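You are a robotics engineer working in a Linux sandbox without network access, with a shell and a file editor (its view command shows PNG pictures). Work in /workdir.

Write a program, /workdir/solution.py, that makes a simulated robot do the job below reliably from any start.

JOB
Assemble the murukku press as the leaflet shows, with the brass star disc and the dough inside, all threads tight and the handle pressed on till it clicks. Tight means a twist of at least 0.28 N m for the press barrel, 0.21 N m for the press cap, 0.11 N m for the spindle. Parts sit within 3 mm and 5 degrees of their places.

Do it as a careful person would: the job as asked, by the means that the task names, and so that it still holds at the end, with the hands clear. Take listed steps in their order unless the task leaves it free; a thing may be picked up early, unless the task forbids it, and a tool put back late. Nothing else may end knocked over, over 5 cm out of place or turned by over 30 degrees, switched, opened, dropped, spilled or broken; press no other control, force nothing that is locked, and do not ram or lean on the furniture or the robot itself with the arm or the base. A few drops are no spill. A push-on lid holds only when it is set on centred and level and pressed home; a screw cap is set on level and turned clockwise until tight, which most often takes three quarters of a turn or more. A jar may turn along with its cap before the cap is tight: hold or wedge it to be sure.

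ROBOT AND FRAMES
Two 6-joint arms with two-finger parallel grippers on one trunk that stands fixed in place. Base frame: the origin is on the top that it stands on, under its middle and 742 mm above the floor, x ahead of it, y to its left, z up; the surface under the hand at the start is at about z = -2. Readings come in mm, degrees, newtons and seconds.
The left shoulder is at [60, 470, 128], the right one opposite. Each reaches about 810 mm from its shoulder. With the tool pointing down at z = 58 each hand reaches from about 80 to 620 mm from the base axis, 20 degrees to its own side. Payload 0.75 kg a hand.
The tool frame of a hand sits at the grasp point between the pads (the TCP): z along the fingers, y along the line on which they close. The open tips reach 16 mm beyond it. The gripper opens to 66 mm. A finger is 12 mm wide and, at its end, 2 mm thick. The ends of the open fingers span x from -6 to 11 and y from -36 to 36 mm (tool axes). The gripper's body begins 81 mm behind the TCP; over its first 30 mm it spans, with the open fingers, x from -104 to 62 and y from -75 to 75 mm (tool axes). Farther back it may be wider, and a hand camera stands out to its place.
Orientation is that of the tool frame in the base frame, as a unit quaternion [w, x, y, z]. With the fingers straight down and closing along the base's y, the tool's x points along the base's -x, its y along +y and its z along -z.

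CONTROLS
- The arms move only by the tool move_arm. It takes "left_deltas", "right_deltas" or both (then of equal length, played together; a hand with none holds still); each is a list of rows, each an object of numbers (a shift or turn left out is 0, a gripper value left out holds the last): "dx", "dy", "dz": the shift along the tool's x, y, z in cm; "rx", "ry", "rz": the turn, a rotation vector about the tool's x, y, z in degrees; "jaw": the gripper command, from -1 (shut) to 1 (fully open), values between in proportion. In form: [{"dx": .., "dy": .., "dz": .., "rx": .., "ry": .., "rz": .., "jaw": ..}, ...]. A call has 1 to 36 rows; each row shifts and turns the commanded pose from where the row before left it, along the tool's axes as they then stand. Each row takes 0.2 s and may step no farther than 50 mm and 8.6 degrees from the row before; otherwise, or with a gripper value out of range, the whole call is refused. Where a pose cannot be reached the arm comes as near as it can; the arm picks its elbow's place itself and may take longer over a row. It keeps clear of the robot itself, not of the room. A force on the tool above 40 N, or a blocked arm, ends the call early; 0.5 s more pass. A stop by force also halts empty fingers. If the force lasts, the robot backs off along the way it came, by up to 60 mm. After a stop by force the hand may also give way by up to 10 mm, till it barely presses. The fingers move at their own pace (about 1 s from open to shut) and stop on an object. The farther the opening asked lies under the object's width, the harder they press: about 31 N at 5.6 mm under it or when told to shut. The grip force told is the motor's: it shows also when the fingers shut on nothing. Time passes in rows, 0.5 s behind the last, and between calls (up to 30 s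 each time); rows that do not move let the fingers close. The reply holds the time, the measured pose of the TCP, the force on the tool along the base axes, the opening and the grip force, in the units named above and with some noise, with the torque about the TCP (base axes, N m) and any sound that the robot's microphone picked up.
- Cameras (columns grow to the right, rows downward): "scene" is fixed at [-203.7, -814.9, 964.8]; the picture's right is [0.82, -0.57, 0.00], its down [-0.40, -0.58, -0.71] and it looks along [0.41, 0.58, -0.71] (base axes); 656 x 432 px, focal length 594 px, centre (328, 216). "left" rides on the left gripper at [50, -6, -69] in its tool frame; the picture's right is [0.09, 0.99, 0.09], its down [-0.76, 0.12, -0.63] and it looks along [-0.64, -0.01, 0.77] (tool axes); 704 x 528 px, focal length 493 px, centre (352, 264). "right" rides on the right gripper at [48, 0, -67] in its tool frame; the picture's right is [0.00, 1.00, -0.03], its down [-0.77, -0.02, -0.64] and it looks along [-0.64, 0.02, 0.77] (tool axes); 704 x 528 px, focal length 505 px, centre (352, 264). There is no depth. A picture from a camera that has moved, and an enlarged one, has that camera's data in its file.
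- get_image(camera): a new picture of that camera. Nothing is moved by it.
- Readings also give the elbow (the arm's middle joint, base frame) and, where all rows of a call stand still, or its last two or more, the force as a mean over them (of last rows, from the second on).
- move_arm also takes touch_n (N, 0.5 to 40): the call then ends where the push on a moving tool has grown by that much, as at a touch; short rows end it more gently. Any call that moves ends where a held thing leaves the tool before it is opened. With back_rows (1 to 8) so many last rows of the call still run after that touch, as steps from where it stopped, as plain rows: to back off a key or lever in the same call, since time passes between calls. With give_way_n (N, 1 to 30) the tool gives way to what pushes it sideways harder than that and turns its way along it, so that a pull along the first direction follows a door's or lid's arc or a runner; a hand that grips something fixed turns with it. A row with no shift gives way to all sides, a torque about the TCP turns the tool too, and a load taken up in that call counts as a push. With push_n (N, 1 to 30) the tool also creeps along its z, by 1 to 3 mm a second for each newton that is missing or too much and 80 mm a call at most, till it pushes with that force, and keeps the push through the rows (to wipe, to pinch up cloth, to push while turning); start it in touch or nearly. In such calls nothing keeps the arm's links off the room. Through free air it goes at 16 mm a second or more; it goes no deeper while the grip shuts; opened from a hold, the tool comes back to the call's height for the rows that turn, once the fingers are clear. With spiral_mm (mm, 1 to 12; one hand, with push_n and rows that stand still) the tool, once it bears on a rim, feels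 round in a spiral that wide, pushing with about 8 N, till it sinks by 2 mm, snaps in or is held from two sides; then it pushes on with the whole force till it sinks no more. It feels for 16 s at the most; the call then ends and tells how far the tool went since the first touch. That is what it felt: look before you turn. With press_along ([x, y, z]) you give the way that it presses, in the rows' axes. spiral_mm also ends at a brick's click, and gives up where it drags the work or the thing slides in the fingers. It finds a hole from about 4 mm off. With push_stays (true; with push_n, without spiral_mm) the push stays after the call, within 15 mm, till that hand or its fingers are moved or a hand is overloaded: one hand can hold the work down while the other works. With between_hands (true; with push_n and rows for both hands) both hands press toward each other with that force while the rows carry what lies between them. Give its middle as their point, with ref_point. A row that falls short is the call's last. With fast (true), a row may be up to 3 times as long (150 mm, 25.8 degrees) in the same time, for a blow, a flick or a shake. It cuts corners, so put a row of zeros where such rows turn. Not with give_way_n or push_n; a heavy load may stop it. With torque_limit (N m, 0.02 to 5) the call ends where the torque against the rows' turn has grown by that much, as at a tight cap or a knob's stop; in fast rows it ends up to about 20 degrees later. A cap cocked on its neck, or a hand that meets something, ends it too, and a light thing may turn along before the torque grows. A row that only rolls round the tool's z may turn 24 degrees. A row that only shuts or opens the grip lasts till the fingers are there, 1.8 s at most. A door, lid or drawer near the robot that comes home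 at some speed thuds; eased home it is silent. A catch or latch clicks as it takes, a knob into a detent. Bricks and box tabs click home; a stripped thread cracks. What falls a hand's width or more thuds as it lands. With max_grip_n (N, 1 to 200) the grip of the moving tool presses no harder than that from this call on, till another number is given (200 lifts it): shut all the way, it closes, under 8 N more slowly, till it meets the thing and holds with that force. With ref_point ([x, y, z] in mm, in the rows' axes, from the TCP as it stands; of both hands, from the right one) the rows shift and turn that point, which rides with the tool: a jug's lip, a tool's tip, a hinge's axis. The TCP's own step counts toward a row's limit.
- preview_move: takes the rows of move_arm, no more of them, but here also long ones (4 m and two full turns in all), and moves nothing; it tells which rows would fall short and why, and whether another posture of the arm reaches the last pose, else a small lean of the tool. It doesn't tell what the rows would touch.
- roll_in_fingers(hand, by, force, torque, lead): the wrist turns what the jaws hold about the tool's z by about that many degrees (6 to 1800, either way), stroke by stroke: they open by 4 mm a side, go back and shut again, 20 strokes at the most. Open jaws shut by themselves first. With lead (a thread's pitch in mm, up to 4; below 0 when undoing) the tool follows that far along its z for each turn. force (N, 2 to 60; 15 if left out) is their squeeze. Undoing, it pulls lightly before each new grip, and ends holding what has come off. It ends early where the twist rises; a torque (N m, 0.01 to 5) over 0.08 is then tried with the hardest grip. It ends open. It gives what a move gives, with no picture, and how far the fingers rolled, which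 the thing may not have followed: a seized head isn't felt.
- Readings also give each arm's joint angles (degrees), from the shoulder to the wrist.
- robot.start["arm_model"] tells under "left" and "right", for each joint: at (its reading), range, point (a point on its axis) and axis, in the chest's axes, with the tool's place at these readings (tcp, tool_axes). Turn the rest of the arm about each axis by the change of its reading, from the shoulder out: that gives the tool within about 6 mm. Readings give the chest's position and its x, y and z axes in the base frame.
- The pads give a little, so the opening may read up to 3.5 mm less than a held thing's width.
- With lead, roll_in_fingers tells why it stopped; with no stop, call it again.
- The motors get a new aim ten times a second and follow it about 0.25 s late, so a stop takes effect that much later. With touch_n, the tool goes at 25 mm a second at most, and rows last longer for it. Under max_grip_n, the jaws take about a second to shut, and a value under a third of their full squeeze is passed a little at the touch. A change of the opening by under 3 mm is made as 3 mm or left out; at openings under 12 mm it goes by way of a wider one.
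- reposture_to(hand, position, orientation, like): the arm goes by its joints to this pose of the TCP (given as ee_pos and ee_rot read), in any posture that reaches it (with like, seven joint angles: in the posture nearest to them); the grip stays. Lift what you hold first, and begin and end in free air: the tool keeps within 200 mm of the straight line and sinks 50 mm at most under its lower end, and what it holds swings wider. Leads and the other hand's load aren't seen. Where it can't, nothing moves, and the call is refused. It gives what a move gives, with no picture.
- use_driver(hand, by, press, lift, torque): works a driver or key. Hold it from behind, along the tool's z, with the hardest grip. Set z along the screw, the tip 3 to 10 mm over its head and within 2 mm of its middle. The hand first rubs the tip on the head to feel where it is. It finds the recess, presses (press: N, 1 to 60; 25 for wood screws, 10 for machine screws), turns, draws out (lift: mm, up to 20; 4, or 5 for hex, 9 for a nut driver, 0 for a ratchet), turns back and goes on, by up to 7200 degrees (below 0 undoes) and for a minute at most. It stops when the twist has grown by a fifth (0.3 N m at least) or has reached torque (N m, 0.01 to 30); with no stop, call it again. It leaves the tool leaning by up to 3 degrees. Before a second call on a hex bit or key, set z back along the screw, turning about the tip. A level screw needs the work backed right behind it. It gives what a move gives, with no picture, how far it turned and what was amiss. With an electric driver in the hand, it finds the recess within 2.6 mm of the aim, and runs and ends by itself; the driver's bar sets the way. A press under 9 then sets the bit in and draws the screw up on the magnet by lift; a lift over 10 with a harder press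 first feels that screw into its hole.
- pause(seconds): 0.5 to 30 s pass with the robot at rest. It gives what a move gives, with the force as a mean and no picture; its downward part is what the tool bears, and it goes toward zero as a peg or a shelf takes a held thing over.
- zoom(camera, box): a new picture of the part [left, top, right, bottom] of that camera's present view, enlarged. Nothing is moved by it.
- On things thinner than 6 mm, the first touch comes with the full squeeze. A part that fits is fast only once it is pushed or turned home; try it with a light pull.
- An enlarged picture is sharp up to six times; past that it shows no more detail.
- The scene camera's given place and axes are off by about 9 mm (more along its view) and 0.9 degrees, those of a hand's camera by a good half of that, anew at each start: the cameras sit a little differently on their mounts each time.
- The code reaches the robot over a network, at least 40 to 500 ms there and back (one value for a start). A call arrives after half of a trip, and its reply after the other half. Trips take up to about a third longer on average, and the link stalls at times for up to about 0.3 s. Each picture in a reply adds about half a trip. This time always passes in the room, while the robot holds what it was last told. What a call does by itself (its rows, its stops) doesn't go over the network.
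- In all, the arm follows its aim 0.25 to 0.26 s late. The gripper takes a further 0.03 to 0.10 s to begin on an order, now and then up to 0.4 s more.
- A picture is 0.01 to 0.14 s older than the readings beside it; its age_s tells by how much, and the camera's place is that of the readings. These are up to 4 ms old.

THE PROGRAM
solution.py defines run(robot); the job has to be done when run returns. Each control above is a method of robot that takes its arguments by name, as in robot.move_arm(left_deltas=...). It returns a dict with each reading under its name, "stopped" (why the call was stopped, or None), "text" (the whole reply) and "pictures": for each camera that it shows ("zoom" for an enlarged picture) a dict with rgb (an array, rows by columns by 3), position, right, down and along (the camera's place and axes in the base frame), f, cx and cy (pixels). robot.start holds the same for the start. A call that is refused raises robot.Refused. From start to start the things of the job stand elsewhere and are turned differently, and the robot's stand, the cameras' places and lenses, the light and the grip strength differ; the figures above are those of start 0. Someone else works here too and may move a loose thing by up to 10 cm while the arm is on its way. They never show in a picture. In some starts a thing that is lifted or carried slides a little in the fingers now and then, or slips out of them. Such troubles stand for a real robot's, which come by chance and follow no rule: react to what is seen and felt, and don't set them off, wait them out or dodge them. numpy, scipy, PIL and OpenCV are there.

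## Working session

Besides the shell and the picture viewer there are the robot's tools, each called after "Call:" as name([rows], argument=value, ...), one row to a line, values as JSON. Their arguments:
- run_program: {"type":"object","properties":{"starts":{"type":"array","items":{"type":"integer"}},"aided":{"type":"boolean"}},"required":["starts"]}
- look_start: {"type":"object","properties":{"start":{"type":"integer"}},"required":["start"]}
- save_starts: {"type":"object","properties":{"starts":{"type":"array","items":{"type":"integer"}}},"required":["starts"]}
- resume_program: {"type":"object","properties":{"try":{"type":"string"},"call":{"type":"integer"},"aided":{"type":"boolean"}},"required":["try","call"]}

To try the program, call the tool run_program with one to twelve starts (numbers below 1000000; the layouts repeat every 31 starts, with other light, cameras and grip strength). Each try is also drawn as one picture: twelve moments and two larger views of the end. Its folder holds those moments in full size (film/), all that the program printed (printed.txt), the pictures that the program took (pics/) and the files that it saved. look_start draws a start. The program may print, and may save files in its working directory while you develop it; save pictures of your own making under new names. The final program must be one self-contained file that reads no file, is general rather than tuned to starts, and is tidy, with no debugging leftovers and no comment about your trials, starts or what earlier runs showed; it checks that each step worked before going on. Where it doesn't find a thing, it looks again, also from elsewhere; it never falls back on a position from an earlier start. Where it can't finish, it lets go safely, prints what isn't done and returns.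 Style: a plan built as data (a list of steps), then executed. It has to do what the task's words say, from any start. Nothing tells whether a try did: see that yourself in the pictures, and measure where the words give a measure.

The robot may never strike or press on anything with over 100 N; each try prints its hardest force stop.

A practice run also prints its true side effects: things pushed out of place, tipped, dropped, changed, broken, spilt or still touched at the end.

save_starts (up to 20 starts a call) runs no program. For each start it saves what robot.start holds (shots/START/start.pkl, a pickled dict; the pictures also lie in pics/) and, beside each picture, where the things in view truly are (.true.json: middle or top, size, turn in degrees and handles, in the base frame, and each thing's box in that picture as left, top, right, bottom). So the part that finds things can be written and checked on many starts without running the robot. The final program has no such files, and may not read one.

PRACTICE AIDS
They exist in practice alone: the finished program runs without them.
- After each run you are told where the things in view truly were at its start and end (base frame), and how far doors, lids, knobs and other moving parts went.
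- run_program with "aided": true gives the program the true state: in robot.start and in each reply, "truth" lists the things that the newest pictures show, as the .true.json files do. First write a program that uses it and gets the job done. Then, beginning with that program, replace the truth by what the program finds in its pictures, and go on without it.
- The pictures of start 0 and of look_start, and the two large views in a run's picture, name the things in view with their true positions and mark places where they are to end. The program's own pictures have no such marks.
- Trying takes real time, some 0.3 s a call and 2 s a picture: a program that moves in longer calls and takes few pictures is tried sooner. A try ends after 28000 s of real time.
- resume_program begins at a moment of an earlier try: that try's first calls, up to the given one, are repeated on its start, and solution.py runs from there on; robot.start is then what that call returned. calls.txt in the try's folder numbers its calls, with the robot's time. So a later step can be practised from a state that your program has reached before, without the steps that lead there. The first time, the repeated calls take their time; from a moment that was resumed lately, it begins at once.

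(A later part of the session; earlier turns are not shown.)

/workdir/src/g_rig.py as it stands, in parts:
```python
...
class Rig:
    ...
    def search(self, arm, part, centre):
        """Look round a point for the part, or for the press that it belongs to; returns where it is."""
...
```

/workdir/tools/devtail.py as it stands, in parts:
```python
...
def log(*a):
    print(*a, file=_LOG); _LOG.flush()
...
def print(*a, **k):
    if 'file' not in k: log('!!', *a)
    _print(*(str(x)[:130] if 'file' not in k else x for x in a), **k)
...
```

Call:
run_program(starts=[13,26,27,28,29,30,0,2,4,9,20,32], aided=true)

```text
start 13: the program ran to its end; ended at 1001 s after 562 calls; force stops 0; side effects: none; picture: runs/049_start13/film.png
truly, at the start (base frame, mm): press tripod middle [275.0, -9.0, 33.0], turned 40.0 degrees; star disc middle [166.0, 196.0, 9.0], turned -47.0 degrees; dough roll middle [239.0, 350.0, 28.0], turned -180.0 degrees; piston middle [270.0, -245.0, 11.0], turned 151.0 degrees; press barrel middle [292.0, 246.0, 41.0], turned 127.0 degrees; press cap middle [384.0, -234.0, 12.0], turned 89.0 degrees; spindle middle [425.0, -329.0, 47.0], turned 2.0 degrees; wooden handle middle [311.0, -331.0, 8.0], turned -143.0 degrees; disc tray middle [213.0, 270.0, 1.0], turned -72.0 degrees; murukku press leaflet middle [518.0, 121.0, 127.0], turned -80.0 degrees; spindle tray middle [345.0, -284.0, 12.0], turned -83.0 degrees; noodle disc middle [130.0, 299.0, 9.0], turned -72.0 degrees
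truly, at the end (base frame, mm): press tripod middle [159.0, -64.0, 33.0], turned -17.0 degrees; dough roll middle [154.0, -83.0, 92.0], turned 90.0 degrees; piston middle [154.0, -82.0, 132.0], turned -178.0 degrees; press barrel middle [154.0, -82.0, 106.0], turned -62.0 degrees; press cap middle [154.0, -82.0, 154.0], turned 66.0 degrees; spindle middle [154.0, -82.0, 193.0], turned 4.0 degrees; wooden handle middle [154.0, -82.0, 239.0], turned -97.0 degrees; spindle tray middle [345.0, -284.0, 12.0], turned -84.0 degrees; disc tray middle [213.0, 270.0, 1.0], turned -72.0 degrees; noodle disc middle [130.0, 299.0, 9.0], turned -72.0 degrees; napkin middle [382.0, -538.0, 18.0], its own corners [[379.0, -520.0, -5.0], [393.0, -638.0, 3.0], [432.0, -646.0, -5.0], [432.0, -408.0, -5.0]], 30% lying open; murukku press leaflet middle [518.0, 121.0, 127.0], turned -80.0 degrees
screw the barrel tight: the fingers have missed the barrel
put the dough into the barrel: the dough has been moved
ok 562 calls; real 1236 s

start 26: the program ran to its end; ended at 1095 s after 624 calls; force stops 0; side effects: none; picture: runs/049_start26/film.png
truly, at the start (base frame, mm): press tripod middle [281.0, -96.0, 33.0], turned 74.0 degrees; star disc middle [235.0, 158.0, 11.0], turned -66.0 degrees; dough roll middle [313.0, 301.0, 28.0], turned -179.0 degrees; piston middle [288.0, -303.0, 12.0], turned -118.0 degrees; press barrel middle [333.0, 226.0, 41.0], turned 61.0 degrees; press cap middle [394.0, -353.0, 14.0], turned -121.0 degrees; spindle middle [412.0, -410.0, 47.0], turned 20.0 degrees; wooden handle middle [317.0, -407.0, 10.0], turned 135.0 degrees; disc tray middle [274.0, 232.0, 4.0], turned -62.0 degrees; noodle disc middle [189.0, 243.0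, 11.0], turned -62.0 degrees; spindle tray middle [348.0, -379.0, 13.0], turned -93.0 degrees; murukku press leaflet middle [575.0, -32.0, 130.0], turned -82.0 degrees
truly, at the end (base frame, mm): press tripod middle [146.0, -66.0, 33.0], turned 79.0 degrees; dough roll middle [164.0, -69.0, 87.0], turned 83.0 degrees; press barrel middle [162.0, -69.0, 101.0], turned 126.0 degrees; press cap middle [162.0, -69.0, 146.0], turned 176.0 degrees; wooden handle middle [162.0, -69.0, 222.0], turned -104.0 degrees; spindle tray middle [348.0, -379.0, 13.0], turned -93.0 degrees; disc tray middle [275.0, 234.0, 4.0], turned -62.0 degrees; noodle disc middle [190.0, 246.0, 11.0], turned -62.0 degrees; napkin middle [360.0, -625.0, 20.0], its own corners [[358.0, -607.0, -2.0], [362.0, -726.0, 6.0], [401.0, -737.0, -2.0], [420.0, -500.0, -2.0]], 30% lying open; murukku press leaflet middle [575.0, -32.0, 130.0], turned -82.0 degrees
screw the spindle tight: stopped in row 2 (right hand): the held thing left the tool; the commanded pose is now the measured one
screw the spindle tight: stopped in row 1 (right hand): the held thing left the tool; the commanded pose is now the measured one
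ok 624 calls; real 1308 s

start 27: the program ran to its end; ended at 979 s after 560 calls; force stops 0; side effects: none; picture: runs/049_start27/film.png
truly, at the start (base frame, mm): press tripod middle [355.0, -61.0, 36.0], turned 1.0 degrees; star disc middle [184.0, 109.0, 10.0], turned 122.0 degrees; dough roll middle [246.0, 257.0, 31.0], turned 106.0 degrees; piston middle [263.0, -279.0, 13.0], turned -135.0 degrees; press barrel middle [286.0, 152.0, 45.0], turned 159.0 degrees; press cap middle [397.0, -267.0, 14.0], turned 32.0 degrees; spindle middle [422.0, -370.0, 52.0], turned -17.0 degrees; wooden handle middle [315.0, -358.0, 10.0], turned -91.0 degrees; disc tray middle [225.0, 179.0, 2.0], turned -66.0 degrees; spindle tray middle [338.0, -320.0, 14.0], turned -85.0 degrees; noodle disc middle [143.0, 200.0, 10.0], turned -66.0 degrees; murukku press leaflet middle [548.0, -15.0, 129.0], turned -78.0 degrees
truly, at the end (base frame, mm): press tripod middle [159.0, -50.0, 36.0], turned -32.0 degrees; star disc middle [150.0, -68.0, 67.0], turned 55.0 degrees; dough roll middle [148.0, -70.0, 97.0], turned 60.0 degrees; piston middle [150.0, -67.0, 139.0], turned -103.0 degrees; press barrel middle [149.0, -66.0, 113.0], turned -94.0 degrees; press cap middle [149.0, -66.0, 164.0], turned -110.0 degrees; spindle middle [149.0, -66.0, 203.0], turned 98.0 degrees; wooden handle middle [149.0, -66.0, 251.0], turned -102.0 degrees; spindle tray middle [338.0, -320.0, 14.0], turned -85.0 degrees; disc tray middle [225.0, 180.0, 2.0], turned -66.0 degrees; noodle disc middle [143.0, 201.0, 10.0], turned -66.0 degrees; napkin middle [375.0, -634.0, 19.0], its own corners [[372.0, -615.0, -3.0], [384.0, -734.0, 4.0], [423.0, -742.0, -3.0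], [427.0, -505.0, -3.0]], 30% lying open; murukku press leaflet middle [548.0, -15.0, 129.0], turned -78.0 degrees
ok 560 calls; real 1247 s

start 28: the program ran to its end; ended at 1247 s after 640 calls; force stops 0; side effects: none; picture: runs/049_start28/film.png
truly, at the start (base frame, mm): press tripod middle [352.0, -25.0, 40.0], turned -10.0 degrees; star disc middle [254.0, 177.0, 12.0], turned 95.0 degrees; dough roll middle [373.0, 271.0, 34.0], turned -42.0 degrees; piston middle [210.0, -236.0, 16.0], turned 107.0 degrees; press barrel middle [402.0, 165.0, 48.0], turned 23.0 degrees; press cap middle [365.0, -276.0, 18.0], turned -6.0 degrees; spindle middle [378.0, -369.0, 56.0], turned 134.0 degrees; wooden handle middle [266.0, -345.0, 13.0], turned -15.0 degrees; disc tray middle [325.0, 223.0, 5.0], turned -91.0 degrees; noodle disc middle [256.0, 275.0, 12.0], turned -91.0 degrees; spindle tray middle [303.0, -304.0, 17.0], turned -95.0 degrees; murukku press leaflet middle [583.0, -61.0, 131.0], turned -88.0 degrees
truly, at the end (base frame, mm): press tripod middle [132.0, -66.0, 40.0], turned 50.0 degrees; dough roll middle [143.0, -78.0, 104.0], turned -60.0 degrees; press barrel middle [147.0, -78.0, 118.0], turned 155.0 degrees; press cap middle [147.0, -78.0, 171.0], turned -170.0 degrees; spindle middle [147.0, -78.0, 213.0], turned -24.0 degrees; wooden handle middle [147.0, -78.0, 262.0], turned 77.0 degrees; noodle disc middle [256.0, 275.0, 12.0], turned -91.0 degrees; spindle tray middle [302.0, -304.0, 17.0], turned -95.0 degrees; disc tray middle [325.0, 223.0, 5.0], turned -91.0 degrees; napkin middle [304.0, -599.0, 22.0], its own corners [[305.0, -580.0, -1.0], [295.0, -699.0, 7.0], [332.0, -715.0, -1.0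], [379.0, -482.0, -1.0]], 30% lying open; murukku press leaflet middle [583.0, -61.0, 131.0], turned -88.0 degrees
lay the piston on the dough: the press does not come back to its site
ok 640 calls; real 1410 s

start 29: the program ran to its end; ended at 1041 s after 614 calls; force stops 0; side effects: none; picture: runs/049_start29/film.png
truly, at the start (base frame, mm): press tripod middle [309.0, -99.0, 38.0], turned 154.0 degrees; star disc middle [299.0, 147.0, 9.0], turned 55.0 degrees; dough roll middle [432.0, 253.0, 31.0], turned 145.0 degrees; piston middle [213.0, -340.0, 14.0], turned -101.0 degrees; press barrel middle [434.0, 123.0, 46.0], turned 147.0 degrees; press cap middle [370.0, -290.0, 15.0], turned -39.0 degrees; spindle middle [432.0, -384.0, 53.0], turned 113.0 degrees; wooden handle middle [296.0, -410.0, 10.0], turned -170.0 degrees; disc tray middle [365.0, 196.0, 2.0], turned -94.0 degrees; noodle disc middle [303.0, 250.0, 9.0], turned -94.0 degrees; spindle tray middle [323.0, -362.0, 15.0], turned -76.0 degrees; murukku press leaflet middle [616.0, -141.0, 129.0], turned -89.0 degrees
truly, at the end (base frame, mm): press tripod middle [172.0, -87.0, 38.0], turned -120.0 degrees; star disc middle [157.0, -77.0, 68.0], turned 30.0 degrees; dough roll middle [154.0, -80.0, 100.0], turned 116.0 degrees; press barrel middle [155.0, -78.0, 115.0], turned -161.0 degrees; press cap middle [155.0, -78.0, 167.0], turned 80.0 degrees; spindle middle [155.0, -78.0, 209.0], turned 122.0 degrees; wooden handle middle [155.0, -78.0, 258.0], turned -104.0 degrees; noodle disc middle [303.0, 250.0, 9.0], turned -94.0 degrees; spindle tray middle [323.0, -362.0, 15.0], turned -76.0 degrees; disc tray middle [365.0, 196.0, 2.0], turned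 -94.0 degrees; napkin middle [313.0, -673.0, 19.0], its own corners [[314.0, -654.0, -3.0], [299.0, -773.0, 5.0], [335.0, -790.0, -3.0], [392.0, -559.0, -3.0]], 30% lying open; murukku press leaflet middle [616.0, -141.0, 129.0], turned -89.0 degrees
lay the star disc into the ring: stopped in row 8 (left hand): the held thing left the tool; the commanded pose is now the measure
set the spindle into the cap: stopped in row 5 (right hand): the held thing left the tool; the commanded pose is now the measured 
set the spindle into the cap: stopped in row 5 (right hand): the held thing left the tool; the commanded pose is now the measured 
ok 614 calls; real 1248 s

start 30: the program ran to its end; ended at 1084 s after 609 calls; force stops 0; side effects: none; picture: runs/049_start30/film.png
truly, at the start (base frame, mm): press tripod middle [305.0, -48.0, 40.0], turned 28.0 degrees; star disc middle [172.0, 153.0, 13.0], turned 104.0 degrees; dough roll middle [313.0, 256.0, 34.0], turned 109.0 degrees; piston middle [207.0, -270.0, 16.0], turned 137.0 degrees; press barrel middle [324.0, 155.0, 48.0], turned 176.0 degrees; press cap middle [365.0, -251.0, 18.0], turned -164.0 degrees; spindle middle [403.0, -367.0, 55.0], turned -121.0 degrees; wooden handle middle [263.0, -390.0, 13.0], turned 155.0 degrees; murukku press leaflet middle [552.0, -13.0, 132.0], turned -80.0 degrees; spindle tray middle [316.0, -320.0, 17.0], turned -82.0 degrees; disc tray middle [233.0, 211.0, 5.0], turned -81.0 degrees; noodle disc middle [153.0, 248.0, 13.0], turned -81.0 degrees
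truly, at the end (base frame, mm): press tripod middle [133.0, -71.0, 40.0], turned 55.0 degrees; dough roll middle [150.0, -79.0, 103.0], turned 71.0 degrees; press barrel middle [148.0, -82.0, 117.0], turned -11.0 degrees; press cap middle [148.0, -82.0, 169.0], turned 78.0 degrees; spindle middle [148.0, -82.0, 210.0], turned 44.0 degrees; wooden handle middle [148.0, -82.0, 259.0], turned -103.0 degrees; spindle tray middle [316.0, -320.0, 17.0], turned -82.0 degrees; disc tray middle [233.0, 211.0, 5.0], turned -81.0 degrees; noodle disc middle [153.0, 248.0, 13.0], turned -81.0 degrees; napkin middle [353.0, -624.0, 22.0], its own corners [[351.0, -605.0, 0.0], [358.0, -724.0, 7.0], [397.0, -734.0, 0.0], [410.0, -497.0, 0.0]], 30% lying open; murukku press leaflet middle [552.0, -13.0, 132.0], turned -80.0 degrees
set the cap on the barrel: the cap does not sit right
set the cap on the barrel: the barrel is not to be seen
ok 609 calls; real 1340 s

start 0: the program ran to its end; ended at 933 s after 538 calls; force stops 0; side effects: none; picture: runs/049_start0/film.png
truly, at the start (base frame, mm): press tripod middle [327.0, -34.0, 33.0], turned -82.0 degrees; star disc middle [309.0, 179.0, 12.0], turned -117.0 degrees; dough roll middle [423.0, 260.0, 29.0], turned 95.0 degrees; piston middle [220.0, -301.0, 13.0], turned 76.0 degrees; press barrel middle [435.0, 182.0, 41.0], turned 63.0 degrees; press cap middle [393.0, -322.0, 14.0], turned 6.0 degrees; spindle middle [354.0, -408.0, 47.0], turned 29.0 degrees; wooden handle middle [257.0, -385.0, 10.0], turned 164.0 degrees; disc tray middle [380.0, 222.0, 4.0], turned -97.0 degrees; noodle disc middle [316.0, 280.0, 12.0], turned -97.0 degrees; spindle tray middle [303.0, -367.0, 13.0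], turned -97.0 degrees; murukku press leaflet middle [626.0, -109.0, 130.0], turned -94.0 degrees
truly, at the end (base frame, mm): press tripod middle [188.0, -75.0, 33.0], turned -95.0 degrees; dough roll middle [171.0, -70.0, 88.0], turned 56.0 degrees; press barrel middle [171.0, -74.0, 101.0], turned -165.0 degrees; press cap middle [171.0, -74.0, 146.0], turned -76.0 degrees; spindle middle [171.0, -74.0, 181.0], turned 52.0 degrees; wooden handle middle [171.0, -74.0, 224.0], turned -105.0 degrees; noodle disc middle [319.0, 283.0, 12.0], turned -98.0 degrees; spindle tray middle [303.0, -367.0, 13.0], turned -97.0 degrees; disc tray middle [382.0, 224.0, 4.0], turned -98.0 degrees; napkin middle [293.0, -615.0, 21.0], its own corners [[296.0, -596.0, -2.0], [274.0, -713.0, 6.0], [309.0, -733.0, -2.0], [380.0, -505.0, -2.0]], 30% lying open; murukku press leaflet middle [626.0, -109.0, 130.0], turned -94.0 degrees
stand the tripod within reach: the tripod has been moved
ok 538 calls; real 1164 s

start 2: the program ran to its end; ended at 980 s after 479 calls; force stops 0; side effects: none; picture: runs/049_start2/film.png
truly, at the start (base frame, mm): press tripod middle [351.0, -43.0, 29.0], turned -161.0 degrees; star disc middle [242.0, 211.0, 5.0], turned 101.0 degrees; dough roll middle [367.0, 288.0, 24.0], turned 29.0 degrees; piston middle [285.0, -291.0, 7.0], turned 103.0 degrees; press barrel middle [366.0, 183.0, 37.0], turned -47.0 degrees; press cap middle [419.0, -227.0, 9.0], turned 124.0 degrees; spindle middle [458.0, -344.0, 44.0], turned -40.0 degrees; wooden handle middle [320.0, -383.0, 4.0], turned -164.0 degrees; disc tray middle [315.0, 259.0, -2.0], turned -93.0 degrees; noodle disc middle [243.0, 313.0, 5.0], turned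 -93.0 degrees; murukku press leaflet middle [604.0, 23.0, 124.0], turned -84.0 degrees; spindle tray middle [373.0, -309.0, 8.0], turned -76.0 degrees
truly, at the end (base frame, mm): press tripod middle [228.0, 72.0, 29.0], turned -83.0 degrees; dough roll middle [208.0, 68.0, 88.0], turned -17.0 degrees; piston middle [285.0, -291.0, 7.0], turned 103.0 degrees; press barrel middle [210.0, 69.0, 101.0], turned -74.0 degrees; press cap middle [419.0, -227.0, 9.0], turned 124.0 degrees; spindle middle [458.0, -344.0, 44.0], turned -40.0 degrees; wooden handle middle [320.0, -383.0, 4.0], turned -164.0 degrees; disc tray middle [315.0, 259.0, -2.0], turned -93.0 degrees; spindle tray middle [373.0, -309.0, 8.0], turned -76.0 degrees; napkin middle [359.0, -570.0, 14.0], its own corners [[359.0, -552.0, -8.0], [357.0, -671.0, 0.0], [395.0, -684.0, -8.0], [426.0, -448.0, -8.0]], 30% lying open
lay the star disc into the ring: the press has been moved
put the dough into the barrel: the dough is not to be seen
put the dough into the barrel: the dough is not to be seen
put the dough into the barrel: the dough is not to be seen
put the dough into the barrel: the dough is not to be seen
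put the dough into the barrel: the dough is not to be seen
put the dough into the barrel: the dough is not to be seen
Not done: put the dough into the barrel

start 4: the program ran to its end; ended at 1094 s after 559 calls; force stops 0; side effects: none; picture: runs/049_start4/film.png
truly, at the start (base frame, mm): press tripod middle [414.0, 16.0, 39.0], turned 159.0 degrees; star disc middle [295.0, 317.0, 10.0], turned -117.0 degrees; dough roll middle [438.0, 355.0, 32.0], turned -128.0 degrees; piston middle [220.0, -182.0, 15.0], turned -51.0 degrees; press barrel middle [425.0, 256.0, 47.0], turned -96.0 degrees; press cap middle [406.0, -185.0, 16.0], turned -42.0 degrees; spindle middle [368.0, -309.0, 54.0], turned -69.0 degrees; wooden handle middle [255.0, -295.0, 11.0], turned 153.0 degrees; spindle tray middle [321.0, -241.0, 16.0], turned -96.0 degrees; disc tray middle [379.0, 348.0, 3.0], turned -107.0 degrees; noodle disc middle [328.0, 418.0, 10.0], turned -107.0 degrees; murukku press leaflet middle [633.0, 139.0, 130.0], turned -94.0 degrees
truly, at the end (base frame, mm): press tripod middle [138.0, -95.0, 39.0], turned 149.0 degrees; dough roll middle [145.0, -78.0, 102.0], turned 175.0 degrees; press barrel middle [148.0, -78.0, 117.0], turned -156.0 degrees; press cap middle [148.0, -78.0, 169.0], turned -79.0 degrees; spindle middle [148.0, -78.0, 210.0], turned -102.0 degrees; wooden handle middle [148.0, -78.0, 260.0], turned -103.0 degrees; spindle tray middle [312.0, -253.0, 16.0], turned -91.0 degrees; noodle disc middle [328.0, 418.0, 10.0], turned -107.0 degrees; disc tray middle [379.0, 348.0, 3.0], turned -107.0 degrees; napkin middle [294.0, -513.0, 20.0], its own corners [[296.0, -494.0, -2.0], [276.0, -612.0, 6.0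], [311.0, -630.0, -2.0], [378.0, -402.0, -2.0]], 30% lying open; murukku press leaflet middle [633.0, 139.0, 130.0], turned -94.0 degrees
ok 559 calls; real 1294 s

start 9: the program ran to its end; ended at 1090 s after 570 calls; force stops 0; side effects: none; picture: runs/049_start9/film.png
truly, at the start (base frame, mm): press tripod middle [281.0, -25.0, 29.0], turned -16.0 degrees; star disc middle [197.0, 200.0, 5.0], turned -103.0 degrees; dough roll middle [305.0, 332.0, 24.0], turned -70.0 degrees; piston middle [250.0, -293.0, 7.0], turned -179.0 degrees; press barrel middle [340.0, 217.0, 36.0], turned -135.0 degrees; press cap middle [407.0, -269.0, 9.0], turned -142.0 degrees; spindle middle [453.0, -348.0, 43.0], turned -84.0 degrees; wooden handle middle [303.0, -391.0, 4.0], turned 176.0 degrees; disc tray middle [262.0, 255.0, -2.0], turned -83.0 degrees; noodle disc middle [183.0, 297.0, 5.0], turned -83.0 degrees; spindle tray middle [350.0, -318.0, 8.0], turned -75.0 degrees; murukku press leaflet middle [574.0, 34.0, 124.0], turned -82.0 degrees
truly, at the end (base frame, mm): press tripod middle [178.0, -58.0, 29.0], turned -16.0 degrees; dough roll middle [173.0, -77.0, 85.0], turned -118.0 degrees; press barrel middle [174.0, -74.0, 99.0], turned -79.0 degrees; press cap middle [174.0, -74.0, 146.0], turned -9.0 degrees; spindle middle [174.0, -74.0, 183.0], turned -79.0 degrees; wooden handle middle [174.0, -74.0, 227.0], turned -105.0 degrees; spindle tray middle [348.0, -318.0, 8.0], turned -75.0 degrees; noodle disc middle [183.0, 297.0, 5.0], turned -83.0 degrees; disc tray middle [262.0, 255.0, -2.0], turned -83.0 degrees; napkin middle [361.0, -593.0, 15.0], its own corners [[360.0, -575.0, -8.0], [362.0, -694.0, 0.0],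 [401.0, -705.0, -8.0], [423.0, -469.0, -8.0]], 30% lying open; murukku press leaflet middle [574.0, 34.0, 124.0], turned -82.0 degrees
lay the star disc into the ring: the press has been moved
ok 570 calls; real 1271 s

start 20: the program ran to its end; ended at 795 s after 386 calls; force stops 0; side effects: none; picture: runs/049_start20/film.png
truly, at the start (base frame, mm): press tripod middle [369.0, -39.0, 40.0], turned -173.0 degrees; star disc middle [201.0, 182.0, 12.0], turned 109.0 degrees; dough roll middle [348.0, 267.0, 33.0], turned 6.0 degrees; piston middle [210.0, -281.0, 15.0], turned -173.0 degrees; press barrel middle [345.0, 200.0, 48.0], turned -9.0 degrees; press cap middle [371.0, -246.0, 17.0], turned -65.0 degrees; spindle middle [389.0, -355.0, 55.0], turned 156.0 degrees; wooden handle middle [253.0, -386.0, 12.0], turned 179.0 degrees; disc tray middle [268.0, 235.0, 4.0], turned -84.0 degrees; murukku press leaflet middle [560.0, -100.0, 131.0], turned -87.0 degrees; spindle tray middle [300.0, -310.0, 16.0], turned -81.0 degrees; noodle disc middle [189.0, 274.0, 12.0], turned -84.0 degrees
truly, at the end (base frame, mm): press tripod middle [219.0, 95.0, 40.0], turned -101.0 degrees; dough roll middle [202.0, 100.0, 103.0], turned -4.0 degrees; piston middle [210.0, -281.0, 15.0], turned -173.0 degrees; press barrel middle [200.0, 99.0, 118.0], turned 45.0 degrees; press cap middle [371.0, -246.0, 17.0], turned -65.0 degrees; spindle middle [389.0, -355.0, 55.0], turned 156.0 degrees; wooden handle middle [253.0, -386.0, 12.0], turned 179.0 degrees; spindle tray middle [300.0, -310.0, 16.0], turned -81.0 degrees; noodle disc middle [215.0, 334.0, 12.0], turned -93.0 degrees; disc tray middle [288.0, 285.0, 4.0], turned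 -93.0 degrees; napkin middle [279.0, -629.0, 21.0], its own corners [[280.0, -610.0, -1.0], [269.0, -729.0, 6.0], [306.0, -745.0, -1.0], [354.0, -512.0, -1.0]], 30% lying open; murukku press leaflet middle [560.0, -100.0, 131.0], turned -87.0 degrees
put the dough into the barrel: the dough is not to be seen
put the dough into the barrel: the dough is not to be seen
put the dough into the barrel: the dough is not to be seen
put the dough into the barrel: the dough is not to be seen
put the dough into the barrel: the dough is not to be seen
put the dough into the barrel: the dough is not to be seen
Not done: put the dough into the barrel

start 32: the program ran to its end; ended at 1015 s after 588 calls; force stops 0; side effects: none; picture: runs/049_start32/film.png
truly, at the start (base frame, mm): press tripod middle [355.0, -84.0, 38.0], turned -176.0 degrees; star disc middle [206.0, 141.0, 11.0], turned -94.0 degrees; dough roll middle [324.0, 274.0, 32.0], turned 118.0 degrees; piston middle [262.0, -307.0, 14.0], turned 114.0 degrees; press barrel middle [358.0, 149.0, 46.0], turned -129.0 degrees; press cap middle [396.0, -261.0, 15.0], turned -37.0 degrees; spindle middle [422.0, -353.0, 53.0], turned -115.0 degrees; wooden handle middle [325.0, -392.0, 10.0], turned -136.0 degrees; disc tray middle [262.0, 205.0, 3.0], turned -77.0 degrees; noodle disc middle [181.0, 241.0, 11.0], turned -77.0 degrees; spindle tray middle [332.0, -344.0, 15.0], turned -72.0 degrees; murukku press leaflet middle [573.0, -53.0, 129.0], turned -79.0 degrees
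truly, at the end (base frame, mm): press tripod middle [153.0, -94.0, 38.0], turned -117.0 degrees; dough roll middle [136.0, -85.0, 100.0], turned 72.0 degrees; piston middle [136.0, -85.0, 144.0], turned 153.0 degrees; press barrel middle [136.0, -85.0, 115.0], turned -115.0 degrees; press cap middle [136.0, -85.0, 167.0], turned 38.0 degrees; spindle middle [136.0, -85.0, 209.0], turned 165.0 degrees; wooden handle middle [136.0, -85.0, 258.0], turned -102.0 degrees; spindle tray middle [332.0, -344.0, 15.0], turned -72.0 degrees; noodle disc middle [181.0, 241.0, 11.0], turned -77.0 degrees; disc tray middle [262.0, 205.0, 3.0], turned -77.0 degrees; napkin middle [404.0, -633.0, 19.0], its own corners [[401.0, -614.0, -3.0], [415.0, -733.0, 5.0], [454.0, -741.0, -3.0], [454.0, -503.0, -3.0]], 30% lying open; murukku press leaflet middle [573.0, -53.0, 129.0], turned -79.0 degrees
ok 588 calls; real 1251 s
```

```bash
cd /workdir && cat tools/show.sh; for s in 2 20; do echo "#### $s"; grep -E "^=====|MOVED|^!!|INSPECT" runs/049_start$s/log.txt | cut -c1-150 | grep -v "not to be seen" | head -50; done
```

```text
#!/bin/bash
# show.sh RUN_startN FROMSTEP [calls] : log from a step on
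f=$(ls -d /workdir/runs/$1)/log.txt
sed -n "/^===== ${2:-0} /,/^===== ${TO:-99} /p" $f | grep -v "^   #.*\(get_image\|zoom\)" | grep -v "^  File\|^    [a-z~^]\|^     \|^Traceback" | { if [ -z "$3" ]; then grep -v "^   #.*[^']$" ; else cat; fi; } | sed "s/move_a {'\(left\|right\)_deltas': /mv /; s/ sag \[.*//; s/ slack \[[^]]*\]//; s/array//; s/  */ /g; s/\[ /[/g; s/ 0\./ ./g; s/-0\./-./g" | cut -c1-${W:-200}
#### 2
===== 0 find the parts
===== 1 stand the tripod within reach
  INSPECT tripod proud -0.76 tilt 0.2 [161.46 -76.77  -8.69] moved [ 1.46 -0.77] vs truth (array([4.91, 2.94, 0.31]), 0) tripod yaw -78.0
===== 2 lay the star disc into the ring
  MOVED press tripod [174.0, -76.0, 29.0] [212.0, -39.0, 29.0] 0
!! lay the star disc into the ring: the press has been moved
  MOVED press tripod [212.0, -39.0, 29.0] [189.0, -82.0, 32.0] 2
  MOVED press tripod [189.0, -82.0, 32.0] [190.0, -82.0, 29.0] 0
  MOVED star disc [172.0, -84.0, 71.0] [173.0, -83.0, 58.0] 0
  INSPECT star disc proud 0.80 tilt 0.5 [176.35 -79.82  56.87] moved [ 0.29 -0.02] vs truth (array([3.36, 3.17, 0.87]), 0) tripod yaw -87.0
===== 3 set the barrel into the ring
  INSPECT barrel proud -0.26 tilt 0.5 [178.28 -80.3   65.86] moved [ 0.71 -0.92] vs truth (array([4.03, 2.01, 0.86]), 0) tripod yaw -87.0
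===== 4 screw the barrel tight
  INSPECT barrel proud 0.46 tilt 0.2 [178.17 -83.79  59.48] moved [-0.43 -0.69] vs truth (array([3.03, 2.26, 0.48]), 0) tripod yaw -95.0
===== 5 put the dough into the barrel
  MOVED press tripod [192.0, -88.0, 29.0] [228.0, 72.0, 29.0] 0
  MOVED star disc [173.0, -86.0, 58.0] [209.0, 69.0, 58.0] 0
  MOVED dough roll [176.0, -88.0, 124.0] [208.0, 68.0, 88.0] 0
  MOVED press barrel [175.0, -86.0, 101.0] [210.0, 69.0, 101.0] 0
!! Not done: put the dough into the barrel
#### 20
===== 0 find the parts
===== 1 stand the tripod within reach
  INSPECT tripod proud 0.24 tilt 0.2 [145.96 -86.51  -2.15] moved [ 1.96 -2.51] vs truth (array([-0.47, -1.48, -0.15]), 0) tripod yaw -117.0
===== 2 lay the star disc into the ring
  MOVED star disc [146.0, -85.0, 84.0] [147.0, -85.0, 71.0] 0
  INSPECT star disc proud 1.46 tilt 0.7 [146.24 -86.59  68.99] moved [-0.19 -0.09] vs truth (array([-0.74, -1.59, -0.01]), 0) tripod yaw -117.0
===== 3 set the barrel into the ring
  INSPECT barrel proud 0.25 tilt 0.5 [145.59 -87.56  78.72] moved [-0.77 -0.94] vs truth (array([-0.06, -2.37, -0.28]), 0) tripod yaw -117.0
===== 4 screw the barrel tight
  INSPECT barrel proud 1.53 tilt 0.1 [147.87 -89.56  72.27] moved [-0.65 -0.15] vs truth (array([-0.2 , -2.53,  0.27]), 0) tripod yaw -123.0
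===== 5 put the dough into the barrel
  MOVED dough roll [149.0, -90.0, 143.0] [150.0, -88.0, 103.0] 0
  MOVED press tripod [164.0, -98.0, 40.0] [219.0, 95.0, 40.0] 0
  MOVED star disc [148.0, -87.0, 71.0] [200.0, 99.0, 71.0] 0
  MOVED dough roll [150.0, -88.0, 103.0] [202.0, 100.0, 103.0] 0
  MOVED press barrel [148.0, -87.0, 118.0] [200.0, 99.0, 118.0] 0
  MOVED noodle disc [189.0, 274.0, 12.0] [215.0, 334.0, 12.0] 0
  MOVED disc tray [268.0, 235.0, 4.0] [288.0, 285.0, 4.0] 0
!! Not done: put the dough into the barrel
```

```bash
cd /workdir && for s in 28 30 4 13; do echo "#### $s"; grep -E "^=====|MOVED|^!!" runs/049_start$s/log.txt | cut -c1-130 | grep -v "MOVED star\|MOVED dough\|MOVED press barrel" | head -60; done
```

```text
#### 28
===== 0 find the parts
===== 1 stand the tripod within reach
===== 2 lay the star disc into the ring
===== 3 set the barrel into the ring
===== 4 screw the barrel tight
===== 5 put the dough into the barrel
  MOVED press tripod [141.0, -70.0, 40.0] [186.0, 87.0, 40.0] 0
===== 6 lay the piston on the dough
  MOVED press tripod [186.0, 87.0, 40.0] [167.0, 51.0, 40.0] 0
  MOVED press tripod [167.0, 50.0, 40.0] [155.0, 21.0, 40.0] 0
  MOVED press tripod [155.0, 21.0, 40.0] [144.0, -4.0, 40.0] 0
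  MOVED press tripod [144.0, -4.0, 40.0] [135.0, -36.0, 40.0] 0
!! lay the piston on the dough: the press does not come back to its site
  MOVED piston [150.0, -48.0, 145.0] [150.0, -48.0, 148.0] 0
===== 7 set the cap on the barrel
  MOVED press tripod [135.0, -36.0, 40.0] [130.0, -65.0, 40.0] 0
  MOVED piston [150.0, -48.0, 148.0] [145.0, -77.0, 148.0] 0
===== 8 screw the cap tight
===== 9 set the spindle into the cap
===== 10 screw the spindle tight
===== 11 set the handle on the spindle
  MOVED wooden handle [147.0, -78.0, 267.0] [147.0, -78.0, 264.0] 0
===== 12 press the handle on till it clicks
===== 13 take the hands clear
!! ok 640 calls; real 1410 s
#### 30
===== 0 find the parts
===== 1 stand the tripod within reach
===== 2 lay the star disc into the ring
===== 3 set the barrel into the ring
===== 4 screw the barrel tight
===== 5 put the dough into the barrel
===== 6 lay the piston on the dough
  MOVED piston [142.0, -87.0, 152.0] [142.0, -86.0, 146.0] 0
===== 7 set the cap on the barrel
  MOVED press tripod [126.0, -76.0, 40.0] [123.0, -76.0, 40.0] 0
  MOVED piston [142.0, -86.0, 146.0] [139.0, -87.0, 146.0] 0
  MOVED press cap [142.0, -86.0, 177.0] [141.0, -87.0, 173.0] 7
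!! set the cap on the barrel: the cap does not sit right
!! set the cap on the barrel: the barrel is not to be seen
  MOVED press tripod [123.0, -76.0, 40.0] [133.0, -71.0, 40.0] 0
  MOVED piston [139.0, -87.0, 146.0] [148.0, -82.0, 146.0] 0
===== 8 screw the cap tight
===== 9 set the spindle into the cap
===== 10 screw the spindle tight
===== 11 set the handle on the spindle
===== 12 press the handle on till it clicks
===== 13 take the hands clear
!! ok 609 calls; real 1340 s
#### 4
===== 0 find the parts
===== 1 stand the tripod within reach
  MOVED piston [220.0, -182.0, 15.0] [207.0, -201.0, 15.0] 0
  MOVED press cap [406.0, -185.0, 16.0] [393.0, -190.0, 16.0] 0
  MOVED spindle [368.0, -309.0, 54.0] [365.0, -316.0, 54.0] 0
  MOVED wooden handle [255.0, -295.0, 11.0] [251.0, -311.0, 11.0] 0
  MOVED spindle tray [321.0, -241.0, 16.0] [312.0, -253.0, 16.0] 0
===== 2 lay the star disc into the ring
===== 3 set the barrel into the ring
===== 4 screw the barrel tight
  MOVED press tripod [140.0, -97.0, 39.0] [137.0, -97.0, 39.0] 0
===== 5 put the dough into the barrel
===== 6 lay the piston on the dough
===== 7 set the cap on the barrel
===== 8 screw the cap tight
===== 9 set the spindle into the cap
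===== 10 screw the spindle tight
===== 11 set the handle on the spindle
===== 12 press the handle on till it clicks
===== 13 take the hands clear
!! ok 559 calls; real 1294 s
#### 13
===== 0 find the parts
===== 1 stand the tripod within reach
===== 2 lay the star disc into the ring
===== 3 set the barrel into the ring
===== 4 screw the barrel tight
  MOVED press tripod [154.0, -57.0, 33.0] [157.0, -58.0, 33.0] 0
  MOVED press tripod [167.0, -64.0, 33.0] [170.0, -71.0, 33.0] 0
  MOVED press tripod [170.0, -71.0, 33.0] [191.0, -61.0, 43.0] 10
  MOVED press tripod [188.0, -59.0, 45.0] [171.0, -52.0, 43.0] 17
!! screw the barrel tight: the fingers have missed the barrel
  MOVED press tripod [169.0, -53.0, 42.0] [157.0, -58.0, 33.0] 0
  MOVED press tripod [157.0, -59.0, 33.0] [159.0, -62.0, 33.0] 0
===== 5 put the dough into the barrel
!! put the dough into the barrel: the dough has been moved
===== 6 lay the piston on the dough
===== 7 set the cap on the barrel
===== 8 screw the cap tight
===== 9 set the spindle into the cap
===== 10 screw the spindle tight
===== 11 set the handle on the spindle
  MOVED wooden handle [154.0, -82.0, 243.0] [154.0, -82.0, 240.0] 0
===== 12 press the handle on till it clicks
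===== 13 take the hands clear
!! ok 562 calls; real 1236 s
```

```bash
cd /workdir && cat > tools/depths.py <<'E'
import re,glob,sys,os,numpy as np
step=sys.argv[1]
for pat in sys.argv[2:]:
  for d in sorted(glob.glob('runs/'+pat+'*')):
    t=open(d+'/log.txt').read()
    m=re.search(r'===== %s .*?(=====|\Z)'%step,t,re.S)
    if not m: continue
    z=None;off=None;z0=None;dip=False;out=[]
    L=m[0].split('\n')
    for i,l in enumerate(L):
        p=re.search(r' p\[([^\]]*)\].* o([\d.]+) g',l)
        if p: z=float(p[1].split(',')[2]); o=float(p[2])
        s=re.search(r' s (\d\.\d+) table',l)
        if s: sc=float(s[1])
        if 'DRIFT' in l: off=float(re.search(r'offset \[([^\]]*)\]',l)[1].split()[2]); z0=z; dip=True
        if dip and p and 'max_grip_n' in l: out.append((round((off+z-z0)/sc,1),o)); dip=False
    print(os.path.basename(d),sc,out)
E
python tools/depths.py 5 048 049; W=160 TO=5 tools/show.sh 049_start13 4 c | head -90
```

```text
048_start1 1.063 [(-44.5, 41.1)]
048_start11 1.078 [(-47.1, 42.7)]
048_start13 0.992 [(-47.1, 36.6)]
048_start16 1.039 [(-45.5, 40.9)]
048_start18 0.959 [(-41.5, 42.6)]
048_start19 0.944 [(-46.6, 52.7)]
048_start21 1.076 [(-44.6, 46.1)]
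048_start22 1.062 [(-35.7, 57.4)]
048_start23 1.018 [(-47.3, 40.6)]
048_start24 1.009 [(-41.8, 44.2)]
048_start25 0.98 [(-45.3, 40.0)]
048_start6 1.029 [(-42.4, 41.9)]
049_start0 0.924 [(-42.2, 35.3)]
049_start13 0.992 [(-35.6, 55.1)]
049_start2 0.987 [(-46.2, 37.4)]
049_start20 1.072 [(-46.8, 42.9)]
049_start26 0.925 [(-38.2, 52.1)]
049_start27 1.048 [(-45.5, 41.8)]
049_start28 1.071 [(-44.8, 43.7)]
049_start29 1.062 [(-46.1, 42.1)]
049_start30 1.059 [(-46.9, 44.4)]
049_start32 1.063 [(-50.4, 39.4)]
049_start4 1.066 [(-46.7, 40.8)]
049_start9 0.959 [(-34.9, 53.5)]
===== 4 screw the barrel tight
 #123 t286 mv 2, 'max_grip_n': 200.0} p[227.4, -106.4, 266.6] F[-1.6, -4.6, -.9] M[-.26, .09, -.04] o66.0 g0.1 
 #124 t293 mv 34} p[157.7, -69.2, 184.8] F[-3.1, -13.3, -5.4] M[0.24, .01, -.01] o66.0 g0.0 
 settled 0 calls, miss [-.91 .75 . -.12 -.32 -.57]
 #126 t296 mv 8} p[159.0, -68.3, 151.8] F[-.1, 3.3, 6.8] M[-.35, .04, -.04] o66.0 g0.0 
 #127 t297 mv 2} p[158.4, -69.9, 148.6] F[0.6, 3.2, 5.2] M[-.11, .05, .06] o66.0 g0.1 
 settled 1 calls, miss [-.34 .26 .88 .14 -.04 .14]
 #128 t298 mv 2} p[158.6, -69.9, 147.6] F[-.8, -.8, 3.5] M[0.21, -.03, -.06] o66.0 g0.1 
 #129 t299 mv 2} p[158.3, -70.5, 147.4] F[-.3, .1, 5.0] M[-.33, .15, .02] o66.0 g0.1 
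 #130 t300 pause {'seconds': .6} p[158.3, -70.5, 147.4] F[-.2, 1.1, 4.5] M[-.29, .15, .04] o66.0 g0.1 
 #131 t302 mv 2, 'max_grip_n': 200.0} p[157.5, -70.0, 147.0] F[-1.9, .3, 5.7] M[-.2, -.06, .06] o54.6 g33.0 
 #132 t303 mv 2} p[157.5, -70.0, 147.0] F[0.3, 1.1, 9.0] M[-.06, .4, -.02] o54.6 g32.8 
 #133 t304 mv 2} p[157.0, -69.7, 146.8] F[-.1, 4.3, 7.9] M[-.04, .33, .05] o54.6 g32.2 
 #134 t305 mv 2} p[156.8, -69.1, 147.2] F[0.1, 3.3, 7.1] M[-.12, .28, .04] o54.6 g32.6 
 #135 t306 mv 2} p[157.0, -69.0, 147.1] F[-.3, 3.7, 7.7] M[-.23, .03, .09] o54.6 g32.3 
 #136 t307 mv 2} p[157.6, -69.0, 146.8] F[-.8, 1.9, 7.6] M[-.05, .08, .1] o54.4 g32.2 
 MOVED press tripod [154.0, -57.0, 33.0] [157.0, -58.0, 33.0] 0
 #137 t308 mv 2} p[159.9, -69.7, 146.3] F[2.1, 5.9, 6.8] M[0.16, .24, .07] o54.4 g31.7 
 #138 t310 mv 2} p[160.7, -70.3, 146.0] F[2.3, 1.7, 6.3] M[0.25, .31, .04] o54.4 g32.1 
 #139 t311 mv 2} p[161.6, -70.6, 145.8] F[2.3, -1.9, 4.1] M[0.61, .32, .06] o54.4 g32.2 
 #140 t312 mv 2} p[161.9, -71.1, 145.6] F[2.5, .7, 5.9] M[0.71, .21, .08] o54.4 g32.3 
 #141 t313 mv 2} p[161.8, -71.5, 145.6] F[0.8, -2.9, 5.2] M[0.67, .04, .06] o54.4 g32.6 
 #142 t314 mv 2} p[161.7, -72.3, 145.3] F[0.6, -1.5, 6.3] M[0.25, -.17, .12] o54.4 g31.9 
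 #143 t315 mv 2} p[160.9, -72.5, 145.2] F[0.3, -5.8, 4.7] M[0.14, .28, .07] o54.4 g32.7 
 STROKE False -160..147 [157.19 -75.57 148.2 ] [3.35 -2.52 -1.89] 54.4 m.05 .05 .04 .10 .10 .06 .03 .04 .06 .04 .11 .07
 #144 t316 mv 2} p[160.9, -72.5, 145.2] F[-.6, -4.8, -.9] M[0.0, .26, -.08] o54.4 g31.6 
 #145 t317 mv 2, 'max_grip_n': 200.0} p[161.1, -72.1, 145.2] F[0.9, 4.2, 2.5] M[-.32, .16, -.08] o66.0 g0.1 
 #146 t318 mv 2} p[161.1, -72.1, 145.2] F[0.2, .4, 1.3] M[-.26, .14, -.02] o66.0 g0.0 
 #147 t322 mv 16} p[162.1, -71.9, 145.4] F[-.9, -4.2, -1.4] M[0.12, .03, .0] o66.0 g0.0 
 #148 t323 mv 2} p[159.3, -71.0, 145.2] F[2.7, 8.8, .4] M[-.2, .13, -.08] o66.0 g0.0 
 settled 1 calls, miss [0.31 .04 -.88 -.61 -.72 .33]
 #149 t325 mv 2, 'max_grip_n': 200.0} p[160.0, -71.3, 145.1] F[2.9, 10.6, .2] M[-.37, -.05, -.04] o55.3 g33.3 
 #150 t326 mv 2} p[160.0, -71.3, 145.1] F[2.4, 3.4, 7.5] M[0.22, .3, .04] o55.3 g33.0 
 #151 t327 mv 2} p[160.3, -71.4, 144.7] F[2.7, 6.9, 9.8] M[-.28, .17, .06] o55.3 g32.8 
 #152 t328 mv 2} p[160.3, -71.4, 144.7] F[0.8, 1.2, 6.0] M[0.16, .04, .09] o55.3 g32.6 
 #153 t329 mv 2} p[160.4, -71.5, 144.5] F[1.3, 3.3, 6.3] M[-.08, .23, .05] o55.3 g32.3 
 #154 t330 mv 2} p[160.7, -71.8, 143.8] F[1.9, 1.2, 5.3] M[0.12, .34, .09] o55.3 g33.3 
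 #155 t331 mv 2} p[160.6, -71.8, 143.7] F[1.6, -3.8, 2.7] M[0.32, .29, .07] o55.3 g32.8 
 #156 t332 mv 2} p[160.3, -71.9, 143.7] F[1.2, -.5, 5.6] M[-.01, .35, .07] o55.3 g32.7 
 #157 t333 mv 2} p[160.4, -72.0, 143.6] F[2.5, 3.6, 7.9] M[0.11, .34, .04] o55.3 g32.8 
 #158 t334 mv 2} p[160.3, -72.3, 143.3] F[1.4, -1.8, 5.8] M[0.68, .04, .09] o55.3 g32.9 
 #159 t336 mv 2} p[160.1, -72.9, 142.6] F[1.3, -.4, 6.3] M[0.04, .06, .08] o55.3 g33.3 
 #160 t337 mv 2} p[160.0, -73.0, 142.3] F[1.2, -.9, 5.6] M[-.32, .28, .08] o55.3 g32.9 
 #161 t338 mv 2} p[159.9, -72.8, 142.2] F[1.4, 1.1, 5.4] M[-.31, .41, .07] o55.3 g32.6 
 STROKE False -153..154 [159.72 -76.92 146.18] [-.13 -1.48 -2.85] 55.3 .07 .08 .05 .09 .06 .07 .04 .07 .08 .09 .08
 #162 t339 mv 2} p[160.1, -72.9, 142.2] F[-3.6, -14.3, -2.6] M[0.39, .07, -.05] o55.3 g32.5 
 #163 t340 mv 2, 'max_grip_n': 200.0} p[160.2, -72.7, 142.2] F[-1.4, -1.8, -.4] M[-.3, .15, -.06] o66.0 g0.2 
 #164 t341 mv 2} p[160.2, -72.7, 142.2] F[-.6, -1.5, .1] M[-.31, .16, -.06] o66.0 g0.1 
 #165 t345 mv 16} p[161.1, -72.8, 142.2] F[-.7, -1.8, -.1] M[-.11, -.06, .03] o66.0 g0.1 
 #166 t346 mv 2} p[159.6, -72.1, 142.1] F[-.8, .0, -4.5] M[-.36, .01, -.02] o66.0 g0.0 
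 #167 t347 mv 2} p[160.8, -72.1, 142.3] F[0.7, 2.0, -3.6] M[-.17, .15, .01] o66.0 g0.1 
 #168 t348 mv 2} p[159.7, -72.0, 142.3] F[0.7, -2.1, -7.5] M[0.22, .07, .04] o66.0 g0.0 
 #169 t349 mv 2} p[159.8, -71.2, 143.4] F[1.6, 8.6, -2.5] M[-.33, .02, .04] o66.0 g0.1 
 settled 4 calls, miss [-.13 .67 -.97 -.65 -.08 -.05]
 #170 t351 mv 2, 'max_grip_n': 200.0} p[160.5, -71.2, 143.7] F[1.1, 1.5, -3.2] M[0.37, .09, .02] o54.9 g33.1 
 #171 t352 mv 2} p[160.9, -71.3, 143.5] F[1.6, 9.5, 9.5] M[-.09, .26, -.03] o54.9 g32.8 
 #172 t353 mv 2} p[161.7, -71.7, 143.1] F[3.4, 9.8, 11.6] M[0.36, .16, .1] o54.9 g32.5 
 #173 t354 mv 2} p[162.1, -72.7, 142.7] F[2.9, 9.2, 11.0] M[0.38, -.08, .11] o54.9 g32.4 
 #174 t355 mv 2} p[161.7, -74.2, 142.5] F[3.2, 9.5, 13.2] M[-.35, .07, .11] o54.7 g32.6 
 #175 t356 mv 2} p[161.3, -74.7, 142.6] F[2.3, 5.2, 12.3] M[0.2, .11, .09] o54.7 g32.4 
 #176 t357 mv 2} p[159.9, -75.2, 142.2] F[0.6, -1.3, 5.5] M[0.13, .25, .09] o54.7 g32.3 
 #177 t358 mv 2} p[159.1, -75.0, 141.8] F[-.3, -3.8, 3.0] M[0.0, .36, .1] o54.7 g32.5 
 #178 t359 mv 2} p[158.3, -74.4, 141.9] F[0.0, -3.8, 3.0] M[0.04, .56, .04] o54.7 g31.8 
 #179 t360 mv 2} p[158.2, -73.2, 141.8] F[0.0, 3.9, 3.3] M[-.17, .13, .1] o54.7 g32.2 
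 #180 t361 mv 2} p[158.4, -72.5, 141.4] F[-1.3, 2.4, 1.9] M[0.0, .06, .09] o54.7 g32.9 
 #181 t362 mv 2} p[159.0, -72.3, 141.6] F[-.1, 3.7, 4.7] M[-.24, .21, .08] o54.7 g32.5 
 #182 t363 mv 2} p[160.9, -72.6, 141.4] F[2.3, 2.9, 3.3] M[0.08, .24, .1] o54.6 g32.2 
 STROKE False -161..147 [160.58 -76.89 144.64] [0. -1.31 -2.11] 54.6 .09 .10 .12 .09 .09 .11 .05 .10 .09 .09 .10
 #183 t364 mv 2} p[161.0, -72.6, 141.4] F[-.3, 5.2, 1.9] M[-.5, .31, -.1] o54.6 g32.1 
 #184 t366 mv 2, 'max_grip_n': 200.0} p[161.3, -72.1, 141.4] F[0.8, 3.5, 1.9] M[-.31, .14, .0] o65.6 g0.0 
 #185 t367 mv 2} p[161.3, -72.1, 141.4] F[-.1, .5, .6] M[-.21, .16, -.03] o65.6 g0.0 
 #186 t371 mv 16} p[162.4, -71.8, 141.4] F[0.0, 1.0, 1.4] M[-.28, .17, -.05] o65.6 g0.1 
 #187 t372 mv 2} p[161.3, -71.8, 141.4] F[1.6, 4.1, -1.4] M[-.31, .19, -.03] o65.6 g0.1 
 settled 1 calls, miss [0.71 -.1 -1.25 -.61 -.51 .29]
 #188 t373 mv 2, 'max_grip_n': 200.0} p[163.5, -71.9, 141.2] F[4.0, 9.4, .2] M[-.37, -.08, -.02] o54.7 g32.6 
 #189 t374 mv 2} p[163.6, -71.9, 141.1] F[3.2, 1.3, 8.1] M[0.31, .27, .05] o54.7 g32.9 
 #190 t376 mv 2} p[164.6, -73.1, 141.1] F[3.4, .6, 9.2] M[0.43, .04, .11] o54.6 g32.4 
 #191 t376 mv 2} p[165.7, -75.2, 140.1] F[4.0, .5, 12.0] M[0.4, .08, .13] o54.6 g32.6 
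 #192 t378 mv 2} p[165.3, -76.9, 140.2] F[3.4, -.8, 16.1] M[0.26, .05, .15] o54.4 g31.6 
 #193 t379 mv 2} p[165.3, -77.5, 139.7] F[3.6, -1.0, 17.1] M[-.21, .21, .09] o54.4 g31.7 
 #194 t380 mv 2} p[165.0, -77.4, 139.3] F[3.0, -1.9, 10.6] M[-.4, .24, .08] o54.4 g31.8 
 #195 t381 mv 2} p[164.0, -76.1, 139.3] F[2.0, -1.9, 9.4] M[-.29, .45, .01] o54.4 g31.7 
 #196 t382 mv 2} p[162.6, -75.1, 138.8] F[0.9, -4.5, 5.7] M[-.04, .31, .07] o54.2 g32.0 
 #197 t383 mv 2} p[162.0, -73.4, 138.5] F[1.4, 3.4, 4.8] M[-.46, .1, .05] o54.2 g31.4 
 #198 t384 mv 2} p[162.7, -72.5, 138.0] F[3.0, 4.7, 4.9] M[-.39, .18, .09] o53.9 g30.3 
 MOVED star disc [171.0, -79.0, 62.0] [172.0, -82.0, 62.0] 0
 MOVED press barrel [170.0, -79.0, 106.0] [171.0, -82.0, 106.0] 0
 #199 t385 mv 2} p[165.2, -72.4, 138.0] F[1.7, -2.8, -.8] M[0.38, .01, .08] o53.7 g30.1 
 MOVED press tripod [167.0, -64.0, 33.0] [170.0, -71.0, 33.0] 0
 MOVED star disc [172.0, -82.0, 62.0] [171.0, -90.0, 62.0] 0
```

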